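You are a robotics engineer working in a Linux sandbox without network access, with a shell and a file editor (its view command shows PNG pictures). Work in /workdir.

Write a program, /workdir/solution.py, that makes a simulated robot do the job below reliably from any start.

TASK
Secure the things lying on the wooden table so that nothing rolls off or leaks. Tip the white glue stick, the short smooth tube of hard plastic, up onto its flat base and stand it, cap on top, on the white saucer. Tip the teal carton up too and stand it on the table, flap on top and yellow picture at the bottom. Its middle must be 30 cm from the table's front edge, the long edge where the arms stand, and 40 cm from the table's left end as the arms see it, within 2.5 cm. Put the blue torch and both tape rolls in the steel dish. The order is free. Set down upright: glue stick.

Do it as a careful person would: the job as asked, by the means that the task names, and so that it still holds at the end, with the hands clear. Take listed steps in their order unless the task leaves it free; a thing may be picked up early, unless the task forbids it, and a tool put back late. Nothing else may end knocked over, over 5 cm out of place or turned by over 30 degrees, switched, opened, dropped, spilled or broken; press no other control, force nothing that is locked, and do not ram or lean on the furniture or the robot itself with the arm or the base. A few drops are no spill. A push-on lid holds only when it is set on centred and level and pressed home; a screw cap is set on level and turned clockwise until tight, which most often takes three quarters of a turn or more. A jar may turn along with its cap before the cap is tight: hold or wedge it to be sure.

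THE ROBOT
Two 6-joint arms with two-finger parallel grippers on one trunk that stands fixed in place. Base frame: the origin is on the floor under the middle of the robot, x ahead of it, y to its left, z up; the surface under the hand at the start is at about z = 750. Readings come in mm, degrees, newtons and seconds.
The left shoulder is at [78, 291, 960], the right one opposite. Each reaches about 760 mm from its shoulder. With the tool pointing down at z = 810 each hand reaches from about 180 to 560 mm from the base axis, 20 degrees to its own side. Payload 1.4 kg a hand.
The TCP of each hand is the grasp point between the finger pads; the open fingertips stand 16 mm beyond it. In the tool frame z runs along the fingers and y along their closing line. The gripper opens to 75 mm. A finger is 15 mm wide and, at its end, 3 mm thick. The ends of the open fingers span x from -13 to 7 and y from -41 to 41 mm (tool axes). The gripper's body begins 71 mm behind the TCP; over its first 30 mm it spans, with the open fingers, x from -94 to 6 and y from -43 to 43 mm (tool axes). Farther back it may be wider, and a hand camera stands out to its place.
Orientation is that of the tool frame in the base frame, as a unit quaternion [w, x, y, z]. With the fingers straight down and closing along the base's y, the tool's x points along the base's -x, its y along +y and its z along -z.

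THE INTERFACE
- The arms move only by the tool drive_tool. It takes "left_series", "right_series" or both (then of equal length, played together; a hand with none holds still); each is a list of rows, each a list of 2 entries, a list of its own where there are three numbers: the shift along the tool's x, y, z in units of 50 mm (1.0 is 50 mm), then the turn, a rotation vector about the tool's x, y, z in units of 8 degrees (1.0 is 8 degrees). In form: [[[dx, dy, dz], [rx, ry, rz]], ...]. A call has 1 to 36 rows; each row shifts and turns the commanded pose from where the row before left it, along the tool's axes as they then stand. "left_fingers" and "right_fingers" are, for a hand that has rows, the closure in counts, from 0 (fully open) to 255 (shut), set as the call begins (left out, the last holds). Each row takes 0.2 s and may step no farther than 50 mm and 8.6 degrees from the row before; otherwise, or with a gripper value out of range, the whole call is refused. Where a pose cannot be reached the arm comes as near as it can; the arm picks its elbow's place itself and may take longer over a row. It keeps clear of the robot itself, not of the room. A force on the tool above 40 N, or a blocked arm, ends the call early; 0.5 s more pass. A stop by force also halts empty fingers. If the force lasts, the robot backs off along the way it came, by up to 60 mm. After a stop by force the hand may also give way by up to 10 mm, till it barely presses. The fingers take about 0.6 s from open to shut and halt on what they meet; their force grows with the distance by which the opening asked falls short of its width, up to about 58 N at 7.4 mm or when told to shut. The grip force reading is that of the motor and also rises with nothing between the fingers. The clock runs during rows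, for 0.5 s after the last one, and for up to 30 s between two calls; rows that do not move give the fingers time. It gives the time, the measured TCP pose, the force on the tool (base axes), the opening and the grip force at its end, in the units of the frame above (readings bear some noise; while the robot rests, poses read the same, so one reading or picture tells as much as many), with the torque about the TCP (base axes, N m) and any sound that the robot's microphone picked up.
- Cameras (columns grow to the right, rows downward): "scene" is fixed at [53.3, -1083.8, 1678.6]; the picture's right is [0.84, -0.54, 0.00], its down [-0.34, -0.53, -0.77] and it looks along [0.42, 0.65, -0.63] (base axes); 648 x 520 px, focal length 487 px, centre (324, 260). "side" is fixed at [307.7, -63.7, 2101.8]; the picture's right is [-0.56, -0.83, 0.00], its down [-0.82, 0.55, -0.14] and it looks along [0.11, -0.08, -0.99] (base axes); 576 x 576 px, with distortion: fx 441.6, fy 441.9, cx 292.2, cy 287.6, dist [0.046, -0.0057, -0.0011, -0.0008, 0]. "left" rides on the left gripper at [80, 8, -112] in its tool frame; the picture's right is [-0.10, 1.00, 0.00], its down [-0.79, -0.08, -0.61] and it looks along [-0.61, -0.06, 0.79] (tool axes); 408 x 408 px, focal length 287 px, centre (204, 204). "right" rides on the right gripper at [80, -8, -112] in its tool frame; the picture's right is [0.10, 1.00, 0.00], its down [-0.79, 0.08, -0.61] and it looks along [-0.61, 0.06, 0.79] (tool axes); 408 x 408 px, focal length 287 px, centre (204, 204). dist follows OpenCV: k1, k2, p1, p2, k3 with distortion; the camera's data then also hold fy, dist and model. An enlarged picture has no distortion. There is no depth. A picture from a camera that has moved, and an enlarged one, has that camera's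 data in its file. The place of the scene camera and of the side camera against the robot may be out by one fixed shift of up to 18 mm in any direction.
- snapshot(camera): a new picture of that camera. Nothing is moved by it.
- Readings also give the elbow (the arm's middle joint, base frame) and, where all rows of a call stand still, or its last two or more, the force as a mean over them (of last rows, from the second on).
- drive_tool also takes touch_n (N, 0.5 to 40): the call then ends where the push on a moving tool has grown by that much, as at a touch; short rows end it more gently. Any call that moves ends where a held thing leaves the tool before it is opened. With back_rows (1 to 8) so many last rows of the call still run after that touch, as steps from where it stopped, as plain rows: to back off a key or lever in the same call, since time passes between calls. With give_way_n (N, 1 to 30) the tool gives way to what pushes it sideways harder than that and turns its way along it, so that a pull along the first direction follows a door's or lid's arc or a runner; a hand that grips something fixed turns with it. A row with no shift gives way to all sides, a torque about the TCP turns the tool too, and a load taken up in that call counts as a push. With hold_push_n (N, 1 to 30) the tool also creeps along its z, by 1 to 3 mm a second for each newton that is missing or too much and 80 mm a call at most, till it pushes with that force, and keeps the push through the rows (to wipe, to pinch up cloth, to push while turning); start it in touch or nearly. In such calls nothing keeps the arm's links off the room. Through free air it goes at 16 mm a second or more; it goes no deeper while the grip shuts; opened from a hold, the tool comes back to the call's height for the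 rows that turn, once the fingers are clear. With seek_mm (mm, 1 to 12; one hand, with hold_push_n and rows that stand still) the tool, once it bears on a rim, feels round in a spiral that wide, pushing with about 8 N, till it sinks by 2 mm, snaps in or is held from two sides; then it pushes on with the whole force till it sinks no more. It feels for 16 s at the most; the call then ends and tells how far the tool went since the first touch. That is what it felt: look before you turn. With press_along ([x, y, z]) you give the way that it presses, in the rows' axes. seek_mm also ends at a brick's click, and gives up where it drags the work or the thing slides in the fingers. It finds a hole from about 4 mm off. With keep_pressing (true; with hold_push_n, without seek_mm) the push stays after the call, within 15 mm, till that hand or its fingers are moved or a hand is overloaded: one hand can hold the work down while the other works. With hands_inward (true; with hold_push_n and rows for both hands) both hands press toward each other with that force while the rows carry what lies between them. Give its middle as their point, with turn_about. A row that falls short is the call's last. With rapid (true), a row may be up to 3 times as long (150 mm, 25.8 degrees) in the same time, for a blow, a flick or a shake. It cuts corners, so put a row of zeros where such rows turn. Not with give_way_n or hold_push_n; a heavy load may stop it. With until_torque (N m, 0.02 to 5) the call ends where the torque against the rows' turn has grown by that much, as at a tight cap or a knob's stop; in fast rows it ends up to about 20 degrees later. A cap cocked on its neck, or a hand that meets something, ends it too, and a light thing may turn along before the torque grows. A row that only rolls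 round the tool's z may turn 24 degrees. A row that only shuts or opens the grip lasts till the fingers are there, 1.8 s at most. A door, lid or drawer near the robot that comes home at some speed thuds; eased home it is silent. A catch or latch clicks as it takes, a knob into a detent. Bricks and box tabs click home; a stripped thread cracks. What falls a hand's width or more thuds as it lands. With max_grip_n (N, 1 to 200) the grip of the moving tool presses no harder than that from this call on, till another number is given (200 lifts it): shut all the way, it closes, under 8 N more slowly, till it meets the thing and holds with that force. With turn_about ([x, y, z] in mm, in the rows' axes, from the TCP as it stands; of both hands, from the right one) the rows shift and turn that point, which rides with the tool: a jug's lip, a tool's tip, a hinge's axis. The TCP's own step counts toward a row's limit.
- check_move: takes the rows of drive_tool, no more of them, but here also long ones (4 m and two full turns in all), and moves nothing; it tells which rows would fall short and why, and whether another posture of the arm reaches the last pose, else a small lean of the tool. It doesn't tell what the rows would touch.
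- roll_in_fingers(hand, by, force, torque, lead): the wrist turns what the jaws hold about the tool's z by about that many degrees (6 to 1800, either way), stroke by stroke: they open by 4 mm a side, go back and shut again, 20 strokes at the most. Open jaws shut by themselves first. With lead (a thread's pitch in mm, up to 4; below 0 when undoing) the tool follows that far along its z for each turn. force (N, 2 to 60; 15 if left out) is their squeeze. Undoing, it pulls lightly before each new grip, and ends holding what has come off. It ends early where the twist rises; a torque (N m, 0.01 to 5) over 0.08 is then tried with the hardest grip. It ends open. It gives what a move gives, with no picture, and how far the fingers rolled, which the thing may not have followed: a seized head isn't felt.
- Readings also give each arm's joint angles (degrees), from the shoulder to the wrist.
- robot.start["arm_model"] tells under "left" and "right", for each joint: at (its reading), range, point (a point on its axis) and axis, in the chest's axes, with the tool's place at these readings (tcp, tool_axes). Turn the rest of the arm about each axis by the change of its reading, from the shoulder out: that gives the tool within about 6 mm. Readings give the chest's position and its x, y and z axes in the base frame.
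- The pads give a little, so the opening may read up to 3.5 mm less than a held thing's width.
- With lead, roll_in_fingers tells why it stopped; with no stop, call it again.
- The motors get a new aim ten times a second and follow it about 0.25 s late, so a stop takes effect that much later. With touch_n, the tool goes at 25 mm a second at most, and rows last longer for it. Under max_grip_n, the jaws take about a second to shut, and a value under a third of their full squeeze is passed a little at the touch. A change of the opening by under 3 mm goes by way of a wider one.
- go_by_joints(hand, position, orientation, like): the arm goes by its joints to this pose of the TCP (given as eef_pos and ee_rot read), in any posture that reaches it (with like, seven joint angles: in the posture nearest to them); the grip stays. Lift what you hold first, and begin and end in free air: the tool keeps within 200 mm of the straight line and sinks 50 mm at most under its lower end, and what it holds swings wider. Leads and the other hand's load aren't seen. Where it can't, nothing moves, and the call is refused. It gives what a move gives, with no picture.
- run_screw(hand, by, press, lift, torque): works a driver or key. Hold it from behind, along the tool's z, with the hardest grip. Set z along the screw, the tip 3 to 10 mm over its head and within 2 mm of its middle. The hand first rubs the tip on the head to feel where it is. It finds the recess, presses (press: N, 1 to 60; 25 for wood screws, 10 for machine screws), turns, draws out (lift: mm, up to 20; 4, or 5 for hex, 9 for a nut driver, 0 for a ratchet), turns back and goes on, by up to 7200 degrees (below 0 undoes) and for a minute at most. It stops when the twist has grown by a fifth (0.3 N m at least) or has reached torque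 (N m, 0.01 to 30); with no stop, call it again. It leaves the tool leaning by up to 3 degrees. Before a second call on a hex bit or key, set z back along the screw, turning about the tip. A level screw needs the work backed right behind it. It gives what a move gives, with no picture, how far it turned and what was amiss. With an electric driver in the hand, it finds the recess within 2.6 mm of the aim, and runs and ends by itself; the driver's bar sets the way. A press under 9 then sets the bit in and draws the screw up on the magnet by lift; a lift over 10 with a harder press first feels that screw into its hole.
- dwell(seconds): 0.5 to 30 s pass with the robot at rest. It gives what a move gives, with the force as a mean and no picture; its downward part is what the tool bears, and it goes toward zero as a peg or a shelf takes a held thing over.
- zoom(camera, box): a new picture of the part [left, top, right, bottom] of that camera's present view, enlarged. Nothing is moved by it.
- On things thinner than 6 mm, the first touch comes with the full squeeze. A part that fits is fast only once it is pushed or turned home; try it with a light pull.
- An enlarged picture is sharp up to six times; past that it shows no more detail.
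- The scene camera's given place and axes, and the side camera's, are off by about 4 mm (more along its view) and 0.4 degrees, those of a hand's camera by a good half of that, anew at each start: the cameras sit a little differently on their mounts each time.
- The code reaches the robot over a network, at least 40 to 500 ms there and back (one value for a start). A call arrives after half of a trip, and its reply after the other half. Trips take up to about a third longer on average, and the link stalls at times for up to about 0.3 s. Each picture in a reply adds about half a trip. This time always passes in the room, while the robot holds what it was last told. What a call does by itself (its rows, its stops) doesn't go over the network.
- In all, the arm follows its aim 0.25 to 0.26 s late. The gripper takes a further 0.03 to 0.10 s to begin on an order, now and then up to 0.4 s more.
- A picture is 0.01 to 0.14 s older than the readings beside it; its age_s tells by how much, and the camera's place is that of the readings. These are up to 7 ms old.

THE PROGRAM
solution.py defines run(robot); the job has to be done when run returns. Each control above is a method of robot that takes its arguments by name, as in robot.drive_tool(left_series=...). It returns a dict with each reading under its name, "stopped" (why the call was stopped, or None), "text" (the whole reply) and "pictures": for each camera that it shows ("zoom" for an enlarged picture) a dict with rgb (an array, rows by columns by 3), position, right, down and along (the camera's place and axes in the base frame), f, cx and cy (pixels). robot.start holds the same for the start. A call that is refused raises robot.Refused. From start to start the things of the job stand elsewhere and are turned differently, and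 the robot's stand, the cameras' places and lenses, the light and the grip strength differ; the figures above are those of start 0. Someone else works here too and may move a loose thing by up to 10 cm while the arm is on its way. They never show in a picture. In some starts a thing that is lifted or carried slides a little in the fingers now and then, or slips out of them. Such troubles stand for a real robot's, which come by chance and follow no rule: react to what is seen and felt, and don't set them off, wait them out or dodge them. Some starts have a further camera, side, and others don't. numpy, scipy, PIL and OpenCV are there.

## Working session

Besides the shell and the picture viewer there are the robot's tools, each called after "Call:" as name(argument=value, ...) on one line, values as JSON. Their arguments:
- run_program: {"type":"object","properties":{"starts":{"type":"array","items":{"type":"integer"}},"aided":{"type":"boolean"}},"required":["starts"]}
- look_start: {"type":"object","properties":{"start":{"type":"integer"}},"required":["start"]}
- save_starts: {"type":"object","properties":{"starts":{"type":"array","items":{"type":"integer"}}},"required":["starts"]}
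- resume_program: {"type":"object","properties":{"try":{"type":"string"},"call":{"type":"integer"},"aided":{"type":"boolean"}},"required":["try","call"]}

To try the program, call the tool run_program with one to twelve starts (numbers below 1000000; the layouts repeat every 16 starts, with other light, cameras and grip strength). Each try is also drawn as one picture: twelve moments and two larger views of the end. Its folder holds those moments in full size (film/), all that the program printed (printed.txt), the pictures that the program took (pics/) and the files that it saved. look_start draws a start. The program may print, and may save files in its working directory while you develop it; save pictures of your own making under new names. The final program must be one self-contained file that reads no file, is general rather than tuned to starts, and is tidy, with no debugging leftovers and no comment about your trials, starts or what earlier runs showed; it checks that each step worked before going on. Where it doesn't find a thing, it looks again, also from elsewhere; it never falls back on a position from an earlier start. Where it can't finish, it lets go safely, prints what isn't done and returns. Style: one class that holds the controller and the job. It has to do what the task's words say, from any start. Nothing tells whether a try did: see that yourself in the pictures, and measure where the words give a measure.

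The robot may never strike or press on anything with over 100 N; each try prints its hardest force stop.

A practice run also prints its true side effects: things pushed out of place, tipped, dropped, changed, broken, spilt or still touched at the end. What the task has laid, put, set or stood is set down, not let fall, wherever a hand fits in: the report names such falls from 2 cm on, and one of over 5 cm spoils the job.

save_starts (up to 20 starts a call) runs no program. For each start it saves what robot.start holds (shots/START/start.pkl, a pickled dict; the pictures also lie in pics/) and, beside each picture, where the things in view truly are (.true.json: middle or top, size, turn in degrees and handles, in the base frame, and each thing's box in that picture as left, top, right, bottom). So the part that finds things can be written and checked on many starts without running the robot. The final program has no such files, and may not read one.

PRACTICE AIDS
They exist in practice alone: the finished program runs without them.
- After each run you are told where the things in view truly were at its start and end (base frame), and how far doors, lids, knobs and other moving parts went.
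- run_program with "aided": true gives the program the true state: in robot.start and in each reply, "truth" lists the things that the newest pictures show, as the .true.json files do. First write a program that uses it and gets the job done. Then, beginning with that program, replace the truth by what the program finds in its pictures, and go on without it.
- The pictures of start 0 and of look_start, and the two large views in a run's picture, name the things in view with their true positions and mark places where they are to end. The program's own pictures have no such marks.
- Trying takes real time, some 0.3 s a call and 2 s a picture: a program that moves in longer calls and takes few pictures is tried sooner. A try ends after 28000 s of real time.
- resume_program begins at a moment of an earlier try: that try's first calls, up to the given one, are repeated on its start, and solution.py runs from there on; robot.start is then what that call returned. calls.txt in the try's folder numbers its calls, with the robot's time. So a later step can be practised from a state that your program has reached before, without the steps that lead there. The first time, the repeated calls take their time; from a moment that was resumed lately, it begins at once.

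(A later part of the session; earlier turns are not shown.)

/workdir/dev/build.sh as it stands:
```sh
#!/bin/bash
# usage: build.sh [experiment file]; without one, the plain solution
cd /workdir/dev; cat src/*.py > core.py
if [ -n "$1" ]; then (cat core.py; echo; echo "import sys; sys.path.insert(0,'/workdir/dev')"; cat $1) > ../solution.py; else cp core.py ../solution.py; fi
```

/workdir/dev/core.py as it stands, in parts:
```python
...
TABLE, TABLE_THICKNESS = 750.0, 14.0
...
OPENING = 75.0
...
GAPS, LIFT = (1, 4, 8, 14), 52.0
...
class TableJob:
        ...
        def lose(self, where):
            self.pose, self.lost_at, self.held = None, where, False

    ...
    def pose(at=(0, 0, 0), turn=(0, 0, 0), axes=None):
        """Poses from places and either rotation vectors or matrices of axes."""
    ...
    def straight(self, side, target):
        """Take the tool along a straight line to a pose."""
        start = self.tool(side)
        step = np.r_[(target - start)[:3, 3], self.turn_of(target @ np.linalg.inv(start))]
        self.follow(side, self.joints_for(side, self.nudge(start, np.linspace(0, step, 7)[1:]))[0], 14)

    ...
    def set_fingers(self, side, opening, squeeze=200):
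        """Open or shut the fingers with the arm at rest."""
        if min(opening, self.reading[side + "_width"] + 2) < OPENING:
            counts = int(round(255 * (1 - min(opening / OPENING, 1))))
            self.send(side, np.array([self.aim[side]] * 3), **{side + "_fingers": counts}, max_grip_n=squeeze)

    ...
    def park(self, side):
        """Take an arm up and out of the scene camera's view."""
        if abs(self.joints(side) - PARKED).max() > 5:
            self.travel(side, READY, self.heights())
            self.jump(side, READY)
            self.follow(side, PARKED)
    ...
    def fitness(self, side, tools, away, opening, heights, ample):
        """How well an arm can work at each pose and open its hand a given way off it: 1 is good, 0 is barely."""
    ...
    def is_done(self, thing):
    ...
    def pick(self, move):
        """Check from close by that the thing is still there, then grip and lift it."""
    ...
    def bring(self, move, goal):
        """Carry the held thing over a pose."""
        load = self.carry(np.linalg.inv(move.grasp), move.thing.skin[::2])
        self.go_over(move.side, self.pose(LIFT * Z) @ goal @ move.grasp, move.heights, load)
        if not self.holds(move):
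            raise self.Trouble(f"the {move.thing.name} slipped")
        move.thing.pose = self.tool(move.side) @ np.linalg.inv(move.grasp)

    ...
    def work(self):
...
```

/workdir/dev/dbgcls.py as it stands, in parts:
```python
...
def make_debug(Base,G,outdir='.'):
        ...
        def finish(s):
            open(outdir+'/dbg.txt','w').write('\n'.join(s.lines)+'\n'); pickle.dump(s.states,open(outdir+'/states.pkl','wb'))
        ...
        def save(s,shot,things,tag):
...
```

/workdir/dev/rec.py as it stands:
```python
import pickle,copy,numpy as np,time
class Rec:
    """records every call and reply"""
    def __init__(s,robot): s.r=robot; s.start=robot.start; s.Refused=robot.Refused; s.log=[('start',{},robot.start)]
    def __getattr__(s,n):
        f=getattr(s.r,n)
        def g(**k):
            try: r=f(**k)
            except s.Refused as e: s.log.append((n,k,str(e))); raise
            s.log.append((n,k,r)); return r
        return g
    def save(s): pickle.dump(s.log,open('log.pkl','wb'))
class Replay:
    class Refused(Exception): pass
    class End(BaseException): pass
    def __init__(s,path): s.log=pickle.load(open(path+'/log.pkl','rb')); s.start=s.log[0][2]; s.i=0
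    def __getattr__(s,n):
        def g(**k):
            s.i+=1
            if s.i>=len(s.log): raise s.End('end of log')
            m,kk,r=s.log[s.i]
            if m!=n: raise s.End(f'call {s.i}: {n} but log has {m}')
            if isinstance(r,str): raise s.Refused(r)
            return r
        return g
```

```bash
cd /workdir/dev; cp core.py core35.py; rm -rf /tmp/case_*; cat > expP.py <<'E'
from rec import Rec
from dbgcls import make_debug
def run(robot):
    import traceback,os
    for case in range(20):
        try: os.mkdir(f'/tmp/case_{case}'); break
        except FileExistsError: pass
    kind=('dish rim','carton','roll','saucer','dish across','stick')[case%6]
    class P(make_debug(TableJob,globals())):
        staged=False
        def make(s,m):
            if s.staged or m.thing is not s.torch or (kind.startswith('dish') and not m.final): return super().make(m)
            s.pick(m); s.staged=True
            other={'dish rim':s.dish,'dish across':s.dish,'carton':s.carton,'roll':max(s.rolls,key=lambda r:r.pose[1,3]),'saucer':s.saucer,'stick':s.stick}[kind]
            top={'dish rim':39,'dish across':39,'carton':42,'roll':25,'saucer':18,'stick':20}[kind]
            off={'dish rim':85,'dish across':25,'carton':50,'roll':30,'saucer':10,'stick':25}[kind]
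            G=np.array([s.pose([*other.pose[:2,3],TABLE+top+6],h*Z)@s.pose(-off*X)@s.torch.rests[0] for h in range(0,360,10)])
            f=s.fitness(m.side,G@m.grasp,LIFT*Z,60,m.heights,8)
            if kind.startswith('dish'): f=np.minimum(f,1)-0.5*abs(G[:,:3,2]@s.dish.pose[:3,0])
            if kind=='carton': f=np.minimum(f,1)-0.5*abs(G[:,:3,2]@s.carton.pose[:3,2])
            g=G[f.argmax()]; print('staging',kind,round(f.max(),2),g[:3,3].round())
            s.bring(m,g); s.straight(m.side,g@m.grasp); s.set_fingers(m.side,OPENING); s.straight(m.side,s.pose(LIFT*Z)@g@m.grasp)
            s.torch.lose(g); s.park(m.side)
            r=robot.snapshot(camera='scene')
            print('truth',[(t['centre'],t['yaw'],t['tilt']) for t in r.get('truth',[]) if t['name']=='pocket torch'] if isinstance(r.get('truth'),list) else str(r.get('truth'))[:200])
        def undone(s): return [t for t in super().undone() if t is s.torch or not s.is_done(s.torch)]
    R=Rec(robot); j=P(R)
    try: j.work()
    except Exception: print(traceback.format_exc()[-900:])
    finally: R.save(); j.finish()
E
./build.sh expP.py; tail -3 ../solution.py
```

```text
    try: j.work()
    except Exception: print(traceback.format_exc()[-900:])
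    finally: R.save(); j.finish()
```

Call:
run_program(starts=[160,162,163,164,172,174], aided=true)

```text
start 160: the program ran to its end; ended at 153 s after 52 calls; force stops 0; side effects: torch is still touched; picture: runs/039_start160/film.png
truly, at the start (base frame, mm): glue stick middle [314.0, 118.0, 760.0], turned -90.0 degrees; saucer top [577.0, 160.0, 755.0], turned 32.0 degrees; cough syrup carton middle [400.0, 1.0, 771.0], turned 0.0 degrees; table top top [715.0, -250.0, 750.0], turned -90.0 degrees; pocket torch middle [366.0, 213.0, 767.0], turned -145.0 degrees; dressing dish top [368.0, -242.0, 754.0], turned -78.0 degrees; plaster tape roll middle [282.0, -17.0, 762.0], turned -157.0 degrees; plaster tape roll middle [263.0, -93.0, 762.0], turned 74.0 degrees; torch switch middle [364.0, 212.0, 784.0], slid to 0.0 (shut 0.0, open 8.0); glue stick cap middle [282.0, 118.0, 760.0], turned -90.0 degrees; carton flap middle [400.0, 73.0, 771.0], turned to -0.0 degrees (shut 0.0, open 88.0); steel dressing dish middle [368.0, -242.0, 769.0], turned -78.0 degrees; saucer middle [577.0, 160.0, 759.0], turned 32.0 degrees; long wrapped bandage middle [566.0, -266.0, 762.0]
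truly, at the end (base frame, mm): glue stick middle [314.0, 118.0, 760.0], turned -90.0 degrees; saucer top [577.0, 160.0, 755.0], turned 32.0 degrees; cough syrup carton middle [400.0, 1.0, 771.0], turned 0.0 degrees; table top top [715.0, -250.0, 750.0], turned -90.0 degrees; pocket torch middle [366.0, 213.0, 767.0], turned -145.0 degrees; dressing dish top [368.0, -242.0, 754.0], turned -78.0 degrees; plaster tape roll middle [282.0, -17.0, 762.0], turned -157.0 degrees; plaster tape roll middle [263.0, -93.0, 762.0], turned 74.0 degrees; torch switch middle [364.0, 212.0, 784.0], slid to -0.0 (shut 0.0, open 8.0); glue stick cap middle [282.0, 118.0, 760.0], turned -90.0 degrees; carton flap middle [400.0, 73.0, 771.0], turned to -0.0 degrees (shut 0.0, open 88.0); saucer middle [577.0, 160.0, 759.0], turned 32.0 degrees; long gauze roll middle [718.0, 90.0, 763.0]
truly, parts that move: torch switch slides from 0 (shut) to 8 (open) mm: 0 at the start, 0 to 0 on the way, -0 at the end; carton flap turns from 0 (shut) to 88 (open) degrees: -0 at the start, -0 to -0 on the way, -0 at the end; clear case lid turns from 0 (shut) to 95 (open) degrees: -0 at the start, -0 to -0 on the way, -0 at the end; red latch turns from 0 (shut) to 70 (open) degrees: 0 at the start, 0 to 0 on the way, 0 at the end
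corner [257.7 358.8 750. ] -0.35 sights 12
Traceback (most recent call last):
  File "solution.py", line 1570, in run
    try: j.work()
         ~~~~~~^^
  File "solution.py", line 1526, in work
    self.make(move)
    ~~~~~~~~~^^^^^^
  File "solution.py", line 1555, in make
    s.pick(m); s.staged=True
    ~~~~~~^^^
  File "/workdir/dev/dbgcls.py", line 72, in pick
    super().pick(m); s.heldpic(m,'lifted')
    ~~~~~~~~~~~~^^^
  File "solution.py", line 1403, in pick
    self.set_fingers(side, 0, thing.squeeze)
    ~~~~~~~~~~~~~~~~^^^^^^^^^^^^^^^^^^^^^^^^
  File "/workdir/dev/dbgcls.py", line 57, in set_fingers
    if o==0: s.heldpic(s.cur,'gripped')
                       ^^^^^
AttributeError: 'P' object has no attribute 'cur'

start 162: the program ran to its end; ended at 155 s after 51 calls; force stops 0; side effects: torch is still touched; picture: runs/039_start162/film.png
truly, at the start (base frame, mm): glue stick middle [314.0, 68.0, 760.0], turned -90.0 degrees; saucer top [581.0, 178.0, 755.0], turned -3.0 degrees; cough syrup carton middle [400.0, -49.0, 771.0], turned 0.0 degrees; table top top [715.0, -300.0, 750.0], turned -90.0 degrees; pocket torch middle [417.0, 159.0, 767.0], turned -150.0 degrees; dressing dish top [430.0, -308.0, 754.0], turned 121.0 degrees; plaster tape roll middle [307.0, -28.0, 762.0], turned 111.0 degrees; plaster tape roll middle [282.0, -185.0, 762.0], turned -153.0 degrees; glue stick cap middle [282.0, 68.0, 760.0], turned -90.0 degrees; torch switch middle [415.0, 158.0, 784.0], slid to 0.0 (shut 0.0, open 8.0); carton flap middle [400.0, 23.0, 771.0], turned to -0.0 degrees (shut 0.0, open 88.0); steel dressing dish middle [430.0, -308.0, 769.0], turned 121.0 degrees; saucer middle [581.0, 178.0, 759.0], turned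 -3.0 degrees
truly, at the end (base frame, mm): glue stick middle [314.0, 68.0, 760.0], turned -90.0 degrees; saucer top [581.0, 178.0, 755.0], turned -3.0 degrees; cough syrup carton middle [400.0, -49.0, 771.0], turned 0.0 degrees; table top top [715.0, -300.0, 750.0], turned -90.0 degrees; pocket torch middle [417.0, 159.0, 767.0], turned -151.0 degrees; dressing dish top [430.0, -308.0, 754.0], turned 121.0 degrees; plaster tape roll middle [307.0, -28.0, 762.0], turned 111.0 degrees; plaster tape roll middle [282.0, -185.0, 762.0], turned -153.0 degrees; torch switch middle [415.0, 157.0, 784.0], slid to -0.0 (shut 0.0, open 8.0); saucer middle [581.0, 178.0, 759.0], turned -3.0 degrees; carton flap middle [400.0, 23.0, 771.0], turned to -0.0 degrees (shut 0.0, open 88.0); glue stick cap middle [282.0, 68.0, 760.0], turned -90.0 degrees; long gauze roll middle [718.0, 40.0, 763.0]
truly, parts that move: torch switch slides from 0 (shut) to 8 (open) mm: 0 at the start, 0 to 0 on the way, -0 at the end; carton flap turns from 0 (shut) to 88 (open) degrees: -0 at the start, -0 to -0 on the way, -0 at the end; red latch turns from 0 (shut) to 70 (open) degrees: 0 at the start, 0 to 0 on the way, 0 at the end
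corner [243.3 295.3 750. ] -0.11 sights 12
Traceback (most recent call last):
  File "solution.py", line 1570, in run
    try: j.work()
         ~~~~~~^^
  File "solution.py", line 1526, in work
    self.make(move)
    ~~~~~~~~~^^^^^^
  File "solution.py", line 1555, in make
    s.pick(m); s.staged=True
    ~~~~~~^^^
  File "/workdir/dev/dbgcls.py", line 72, in pick
    super().pick(m); s.heldpic(m,'lifted')
    ~~~~~~~~~~~~^^^
  File "solution.py", line 1403, in pick
    self.set_fingers(side, 0, thing.squeeze)
    ~~~~~~~~~~~~~~~~^^^^^^^^^^^^^^^^^^^^^^^^
  File "/workdir/dev/dbgcls.py", line 57, in set_fingers
    if o==0: s.heldpic(s.cur,'gripped')
                       ^^^^^
AttributeError: 'P' object has no attribute 'cur'

start 163: the program ran to its end; ended at 233 s after 79 calls; force stops 0; side effects: torch is still touched; picture: runs/039_start163/film.png
truly, at the start (base frame, mm): glue stick middle [363.0, 168.0, 760.0], turned -90.0 degrees; saucer top [587.0, 167.0, 755.0], turned 11.0 degrees; cough syrup carton middle [450.0, 51.0, 771.0], turned 0.0 degrees; table top top [765.0, -200.0, 750.0], turned -90.0 degrees; pocket torch middle [486.0, 326.0, 767.0], turned 107.0 degrees; dressing dish top [380.0, -200.0, 754.0], turned -93.0 degrees; plaster tape roll middle [391.0, 107.0, 762.0], turned -89.0 degrees; plaster tape roll middle [321.0, -36.0, 762.0], turned -115.0 degrees; glue stick cap middle [331.0, 168.0, 760.0], turned -90.0 degrees; steel dressing dish middle [380.0, -200.0, 769.0], turned -93.0 degrees; carton flap middle [450.0, 123.0, 771.0], turned to -0.0 degrees (shut 0.0, open 88.0); torch switch middle [486.0, 328.0, 784.0], slid to 0.0 (shut 0.0, open 8.0); saucer middle [587.0, 167.0, 759.0], turned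 11.0 degrees; long wrapped bandage middle [616.0, -216.0, 762.0]
truly, at the end (base frame, mm): glue stick middle [363.0, 168.0, 760.0], turned -90.0 degrees; saucer top [587.0, 167.0, 755.0], turned 11.0 degrees; cough syrup carton middle [450.0, 51.0, 771.0], turned 0.0 degrees; table top top [765.0, -200.0, 750.0], turned -90.0 degrees; pocket torch middle [422.0, 294.0, 767.0], turned 122.0 degrees; dressing dish top [380.0, -200.0, 754.0], turned -93.0 degrees; plaster tape roll middle [391.0, 107.0, 762.0], turned -89.0 degrees; plaster tape roll middle [321.0, -36.0, 762.0], turned -115.0 degrees; torch switch middle [435.0, 305.0, 767.0], slid to -0.0 (shut 0.0, open 8.0); glue stick cap middle [331.0, 168.0, 760.0], turned -90.0 degrees; carton flap middle [450.0, 123.0, 771.0], turned to -0.0 degrees (shut 0.0, open 88.0); saucer middle [587.0, 167.0, 759.0], turned 11.0 degrees; long gauze roll middle [768.0, 140.0, 763.0]
truly, parts that move: carton flap turns from 0 (shut) to 88 (open) degrees: -0 at the start, -0 to -0 on the way, -0 at the end; torch switch slides from 0 (shut) to 8 (open) mm: 0 at the start, 0 to 0 on the way, -0 at the end; red latch turns from 0 (shut) to 70 (open) degrees: 0 at the start, 0 to 0 on the way, 0 at the end; clear case lid turns from 0 (shut) to 95 (open) degrees: -0 at the start, -0 to -0 on the way, -0 at the end
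corner [289.6 403.7 750. ] -0.12 sights 12
overview lost ['tape roll']
propped [444.  331.9 807.6] [-0.25, 0.85, -0.47] 0.29 5.3s
Trouble: the torch isn't where it was.
Trouble: the torch's switch is in the fingers' way.
Traceback (most recent call last):
  File "solution.py", line 1570, in run
    try: j.work()
         ~~~~~~^^
  File "solution.py", line 1526, in work
    self.make(move)
    ~~~~~~~~~^^^^^^
  File "solution.py", line 1555, in make
    s.pick(m); s.staged=True
    ~~~~~~^^^
  File "/workdir/dev/dbgcls.py", line 72, in pick
    super().pick(m); s.heldpic(m,'lifted')
    ~~~~~~~~~~~~^^^
  File "solution.py", line 1403, in pick
    self.set_fingers(side, 0, thing.squeeze)
    ~~~~~~~~~~~~~~~~^^^^^^^^^^^^^^^^^^^^^^^^
  File "/workdir/dev/dbgcls.py", line 57, in set_fingers
    if o==0: s.heldpic(s.cur,'gripped')
                       ^^^^^
AttributeError: 'P' object has no attribute 'cur'

start 164: the program ran to its end; ended at 173 s after 62 calls; force stops 0; side effects: torch is still touched; picture: runs/039_start164/film.png
truly, at the start (base frame, mm): glue stick middle [313.0, 168.0, 760.0], turned -90.0 degrees; saucer top [533.0, 203.0, 755.0], turned 8.0 degrees; cough syrup carton middle [400.0, 51.0, 771.0], turned 0.0 degrees; table top top [715.0, -200.0, 750.0], turned -90.0 degrees; pocket torch middle [398.0, 359.0, 767.0], turned -27.0 degrees; dressing dish top [411.0, -116.0, 754.0], turned -9.0 degrees; plaster tape roll middle [327.0, 122.0, 762.0], turned 4.0 degrees; plaster tape roll middle [296.0, -14.0, 762.0], turned 3.0 degrees; glue stick cap middle [281.0, 168.0, 760.0], turned -90.0 degrees; torch switch middle [400.0, 358.0, 784.0], slid to 0.0 (shut 0.0, open 8.0); carton flap middle [400.0, 123.0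, 771.0], turned to -0.0 degrees (shut 0.0, open 88.0); steel dressing dish middle [411.0, -116.0, 769.0], turned -9.0 degrees; saucer middle [533.0, 203.0, 759.0], turned 8.0 degrees; long wrapped bandage middle [566.0, -216.0, 762.0]
truly, at the end (base frame, mm): glue stick middle [313.0, 168.0, 760.0], turned -90.0 degrees; saucer top [533.0, 203.0, 755.0], turned 8.0 degrees; cough syrup carton middle [400.0, 51.0, 771.0], turned 0.0 degrees; table top top [715.0, -200.0, 750.0], turned -90.0 degrees; pocket torch middle [413.0, 310.0, 767.0], turned -31.0 degrees; dressing dish top [411.0, -116.0, 754.0], turned -9.0 degrees; plaster tape roll middle [327.0, 122.0, 762.0], turned 4.0 degrees; plaster tape roll middle [296.0, -14.0, 762.0], turned 3.0 degrees; torch switch middle [415.0, 308.0, 784.0], slid to -0.0 (shut 0.0, open 8.0); saucer middle [533.0, 203.0, 759.0], turned 8.0 degrees; glue stick cap middle [281.0, 168.0, 760.0], turned -90.0 degrees; carton flap middle [400.0, 123.0, 771.0], turned to -0.0 degrees (shut 0.0, open 88.0); long gauze roll middle [718.0, 140.0, 763.0]; steel dressing dish middle [411.0, -116.0, 769.0], turned -9.0 degrees
truly, parts that move: torch switch slides from 0 (shut) to 8 (open) mm: 0 at the start, 0 to 0 on the way, -0 at the end; carton flap turns from 0 (shut) to 88 (open) degrees: -0 at the start, -0 to -0 on the way, -0 at the end; clear case lid turns from 0 (shut) to 95 (open) degrees: -0 at the start, -0 to -0 on the way, -0 at the end; red latch turns from 0 (shut) to 70 (open) degrees: 0 at the start, 0 to 0 on the way, 0 at the end
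corner [244.2 404.7 750. ] 0.06 sights 11
propped [412.1 319.3 765.9] [0.85, -0.52, 0.04] 0.87 4.7s
Trouble: the torch isn't where it was.
Traceback (most recent call last):
  File "solution.py", line 1570, in run
    try: j.work()
         ~~~~~~^^
  File "solution.py", line 1526, in work
    self.make(move)
    ~~~~~~~~~^^^^^^
  File "solution.py", line 1555, in make
    s.pick(m); s.staged=True
    ~~~~~~^^^
  File "/workdir/dev/dbgcls.py", line 72, in pick
    super().pick(m); s.heldpic(m,'lifted')
    ~~~~~~~~~~~~^^^
  File "solution.py", line 1403, in pick
    self.set_fingers(side, 0, thing.squeeze)
    ~~~~~~~~~~~~~~~~^^^^^^^^^^^^^^^^^^^^^^^^
  File "/workdir/dev/dbgcls.py", line 57, in set_fingers
    if o==0: s.heldpic(s.cur,'gripped')
                       ^^^^^
AttributeError: 'P' object has no attribute 'cur'

start 172: the program ran to its end; ended at 140 s after 52 calls; force stops 0; side effects: torch is still touched; picture: runs/039_start172/film.png
truly, at the start (base frame, mm): glue stick middle [314.0, 118.0, 760.0], turned -90.0 degrees; saucer top [554.0, 108.0, 755.0], turned 90.0 degrees; cough syrup carton middle [400.0, 1.0, 771.0], turned 0.0 degrees; table top top [715.0, -250.0, 750.0], turned -90.0 degrees; pocket torch middle [358.0, 212.0, 767.0], turned 14.0 degrees; dressing dish top [384.0, -256.0, 754.0], turned 172.0 degrees; plaster tape roll middle [270.0, 34.0, 762.0], turned 62.0 degrees; plaster tape roll middle [334.0, -8.0, 762.0], turned -9.0 degrees; torch switch middle [361.0, 212.0, 784.0], slid to 0.0 (shut 0.0, open 8.0); glue stick cap middle [282.0, 118.0, 760.0], turned -90.0 degrees; carton flap middle [400.0, 73.0, 771.0], turned to -0.0 degrees (shut 0.0, open 88.0); steel dressing dish middle [384.0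, -256.0, 769.0], turned 172.0 degrees; saucer middle [554.0, 108.0, 759.0], turned 90.0 degrees; long wrapped bandage middle [566.0, -266.0, 762.0]
truly, at the end (base frame, mm): glue stick middle [314.0, 118.0, 760.0], turned -90.0 degrees; saucer top [554.0, 108.0, 755.0], turned 90.0 degrees; cough syrup carton middle [400.0, 1.0, 771.0], turned 0.0 degrees; table top top [715.0, -250.0, 750.0], turned -90.0 degrees; pocket torch middle [358.0, 214.0, 767.0], turned 14.0 degrees; dressing dish top [384.0, -256.0, 754.0], turned 172.0 degrees; plaster tape roll middle [270.0, 34.0, 762.0], turned 62.0 degrees; plaster tape roll middle [334.0, -8.0, 762.0], turned -9.0 degrees; torch switch middle [360.0, 215.0, 784.0], slid to -0.0 (shut 0.0, open 8.0); glue stick cap middle [282.0, 118.0, 760.0], turned -90.0 degrees; carton flap middle [400.0, 73.0, 771.0], turned to -0.0 degrees (shut 0.0, open 88.0); saucer middle [554.0, 108.0, 759.0], turned 90.0 degrees; long gauze roll middle [718.0, 90.0, 763.0]
truly, parts that move: torch switch slides from 0 (shut) to 8 (open) mm: 0 at the start, 0 to 0 on the way, -0 at the end; carton flap turns from 0 (shut) to 88 (open) degrees: -0 at the start, -0 to -0 on the way, -0 at the end; clear case lid turns from 0 (shut) to 95 (open) degrees: -0 at the start, -0 to -0 on the way, -0 at the end; red latch turns from 0 (shut) to 70 (open) degrees: 0 at the start, 0 to 0 on the way, 0 at the end
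corner [247.4 348.7 750. ] 0.04 sights 12
Traceback (most recent call last):
  File "solution.py", line 1570, in run
    try: j.work()
         ~~~~~~^^
  File "solution.py", line 1526, in work
    self.make(move)
    ~~~~~~~~~^^^^^^
  File "solution.py", line 1555, in make
    s.pick(m); s.staged=True
    ~~~~~~^^^
  File "/workdir/dev/dbgcls.py", line 72, in pick
    super().pick(m); s.heldpic(m,'lifted')
    ~~~~~~~~~~~~^^^
  File "solution.py", line 1403, in pick
    self.set_fingers(side, 0, thing.squeeze)
    ~~~~~~~~~~~~~~~~^^^^^^^^^^^^^^^^^^^^^^^^
  File "/workdir/dev/dbgcls.py", line 57, in set_fingers
    if o==0: s.heldpic(s.cur,'gripped')
                       ^^^^^
AttributeError: 'P' object has no attribute 'cur'

start 174: the program ran to its end; ended at 178 s after 71 calls; force stops 0; side effects: torch is still touched; picture: runs/039_start174/film.png
truly, at the start (base frame, mm): glue stick middle [364.0, 168.0, 760.0], turned -90.0 degrees; saucer top [621.0, 171.0, 755.0], turned -12.0 degrees; cough syrup carton middle [450.0, 51.0, 771.0], turned 0.0 degrees; table top top [765.0, -200.0, 750.0], turned -90.0 degrees; pocket torch middle [352.0, 333.0, 767.0], turned -22.0 degrees; dressing dish top [386.0, -216.0, 754.0], turned 132.0 degrees; plaster tape roll middle [347.0, 7.0, 762.0], turned -75.0 degrees; plaster tape roll middle [396.0, -65.0, 762.0], turned -105.0 degrees; glue stick cap middle [332.0, 168.0, 760.0], turned -90.0 degrees; torch switch middle [355.0, 332.0, 784.0], slid to 0.0 (shut 0.0, open 8.0); carton flap middle [450.0, 123.0, 771.0], turned to -0.0 degrees (shut 0.0, open 88.0); steel dressing dish middle [386.0, -216.0, 769.0], turned 132.0 degrees; saucer middle [621.0, 171.0, 759.0], turned -12.0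 degrees; long wrapped bandage middle [616.0, -216.0, 762.0]
truly, at the end (base frame, mm): glue stick middle [364.0, 168.0, 760.0], turned -90.0 degrees; saucer top [621.0, 171.0, 755.0], turned -12.0 degrees; cough syrup carton middle [450.0, 51.0, 771.0], turned 0.0 degrees; table top top [765.0, -200.0, 750.0], turned -90.0 degrees; pocket torch middle [362.0, 250.0, 767.0], turned -44.0 degrees; dressing dish top [386.0, -216.0, 754.0], turned 132.0 degrees; plaster tape roll middle [347.0, 7.0, 762.0], turned -75.0 degrees; plaster tape roll middle [396.0, -65.0, 762.0], turned -105.0 degrees; torch switch middle [376.0, 260.0, 767.0], slid to -0.0 (shut 0.0, open 8.0); glue stick cap middle [332.0, 168.0, 760.0], turned -90.0 degrees; carton flap middle [450.0, 123.0, 771.0], turned to -0.0 degrees (shut 0.0, open 88.0); saucer middle [621.0, 171.0, 759.0], turned -12.0 degrees; long gauze roll middle [768.0, 140.0, 763.0]
truly, parts that move: torch switch slides from 0 (shut) to 8 (open) mm: 0 at the start, 0 to 0 on the way, -0 at the end; carton flap turns from 0 (shut) to 88 (open) degrees: -0 at the start, -0 to -0 on the way, -0 at the end; red latch turns from 0 (shut) to 70 (open) degrees: 0 at the start, 0 to 0 on the way, 0 at the end; clear case lid turns from 0 (shut) to 95 (open) degrees: -0 at the start, -0 to -0 on the way, -0 at the end
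corner [291.1 409.  750. ] -0.0 sights 11
propped [319.  303.5 762.9] [0.79, -0.61, 0.02] 0.24 5.0s
Trouble: the torch isn't where it was.
Trouble: the torch's switch is in the fingers' way.
Traceback (most recent call last):
  File "solution.py", line 1570, in run
    try: j.work()
         ~~~~~~^^
  File "solution.py", line 1526, in work
    self.make(move)
    ~~~~~~~~~^^^^^^
  File "solution.py", line 1555, in make
    s.pick(m); s.staged=True
    ~~~~~~^^^
  File "/workdir/dev/dbgcls.py", line 72, in pick
    super().pick(m); s.heldpic(m,'lifted')
    ~~~~~~~~~~~~^^^
  File "solution.py", line 1403, in pick
    self.set_fingers(side, 0, thing.squeeze)
    ~~~~~~~~~~~~~~~~^^^^^^^^^^^^^^^^^^^^^^^^
  File "/workdir/dev/dbgcls.py", line 57, in set_fingers
    if o==0: s.heldpic(s.cur,'gripped')
                       ^^^^^
AttributeError: 'P' object has no attribute 'cur'
```

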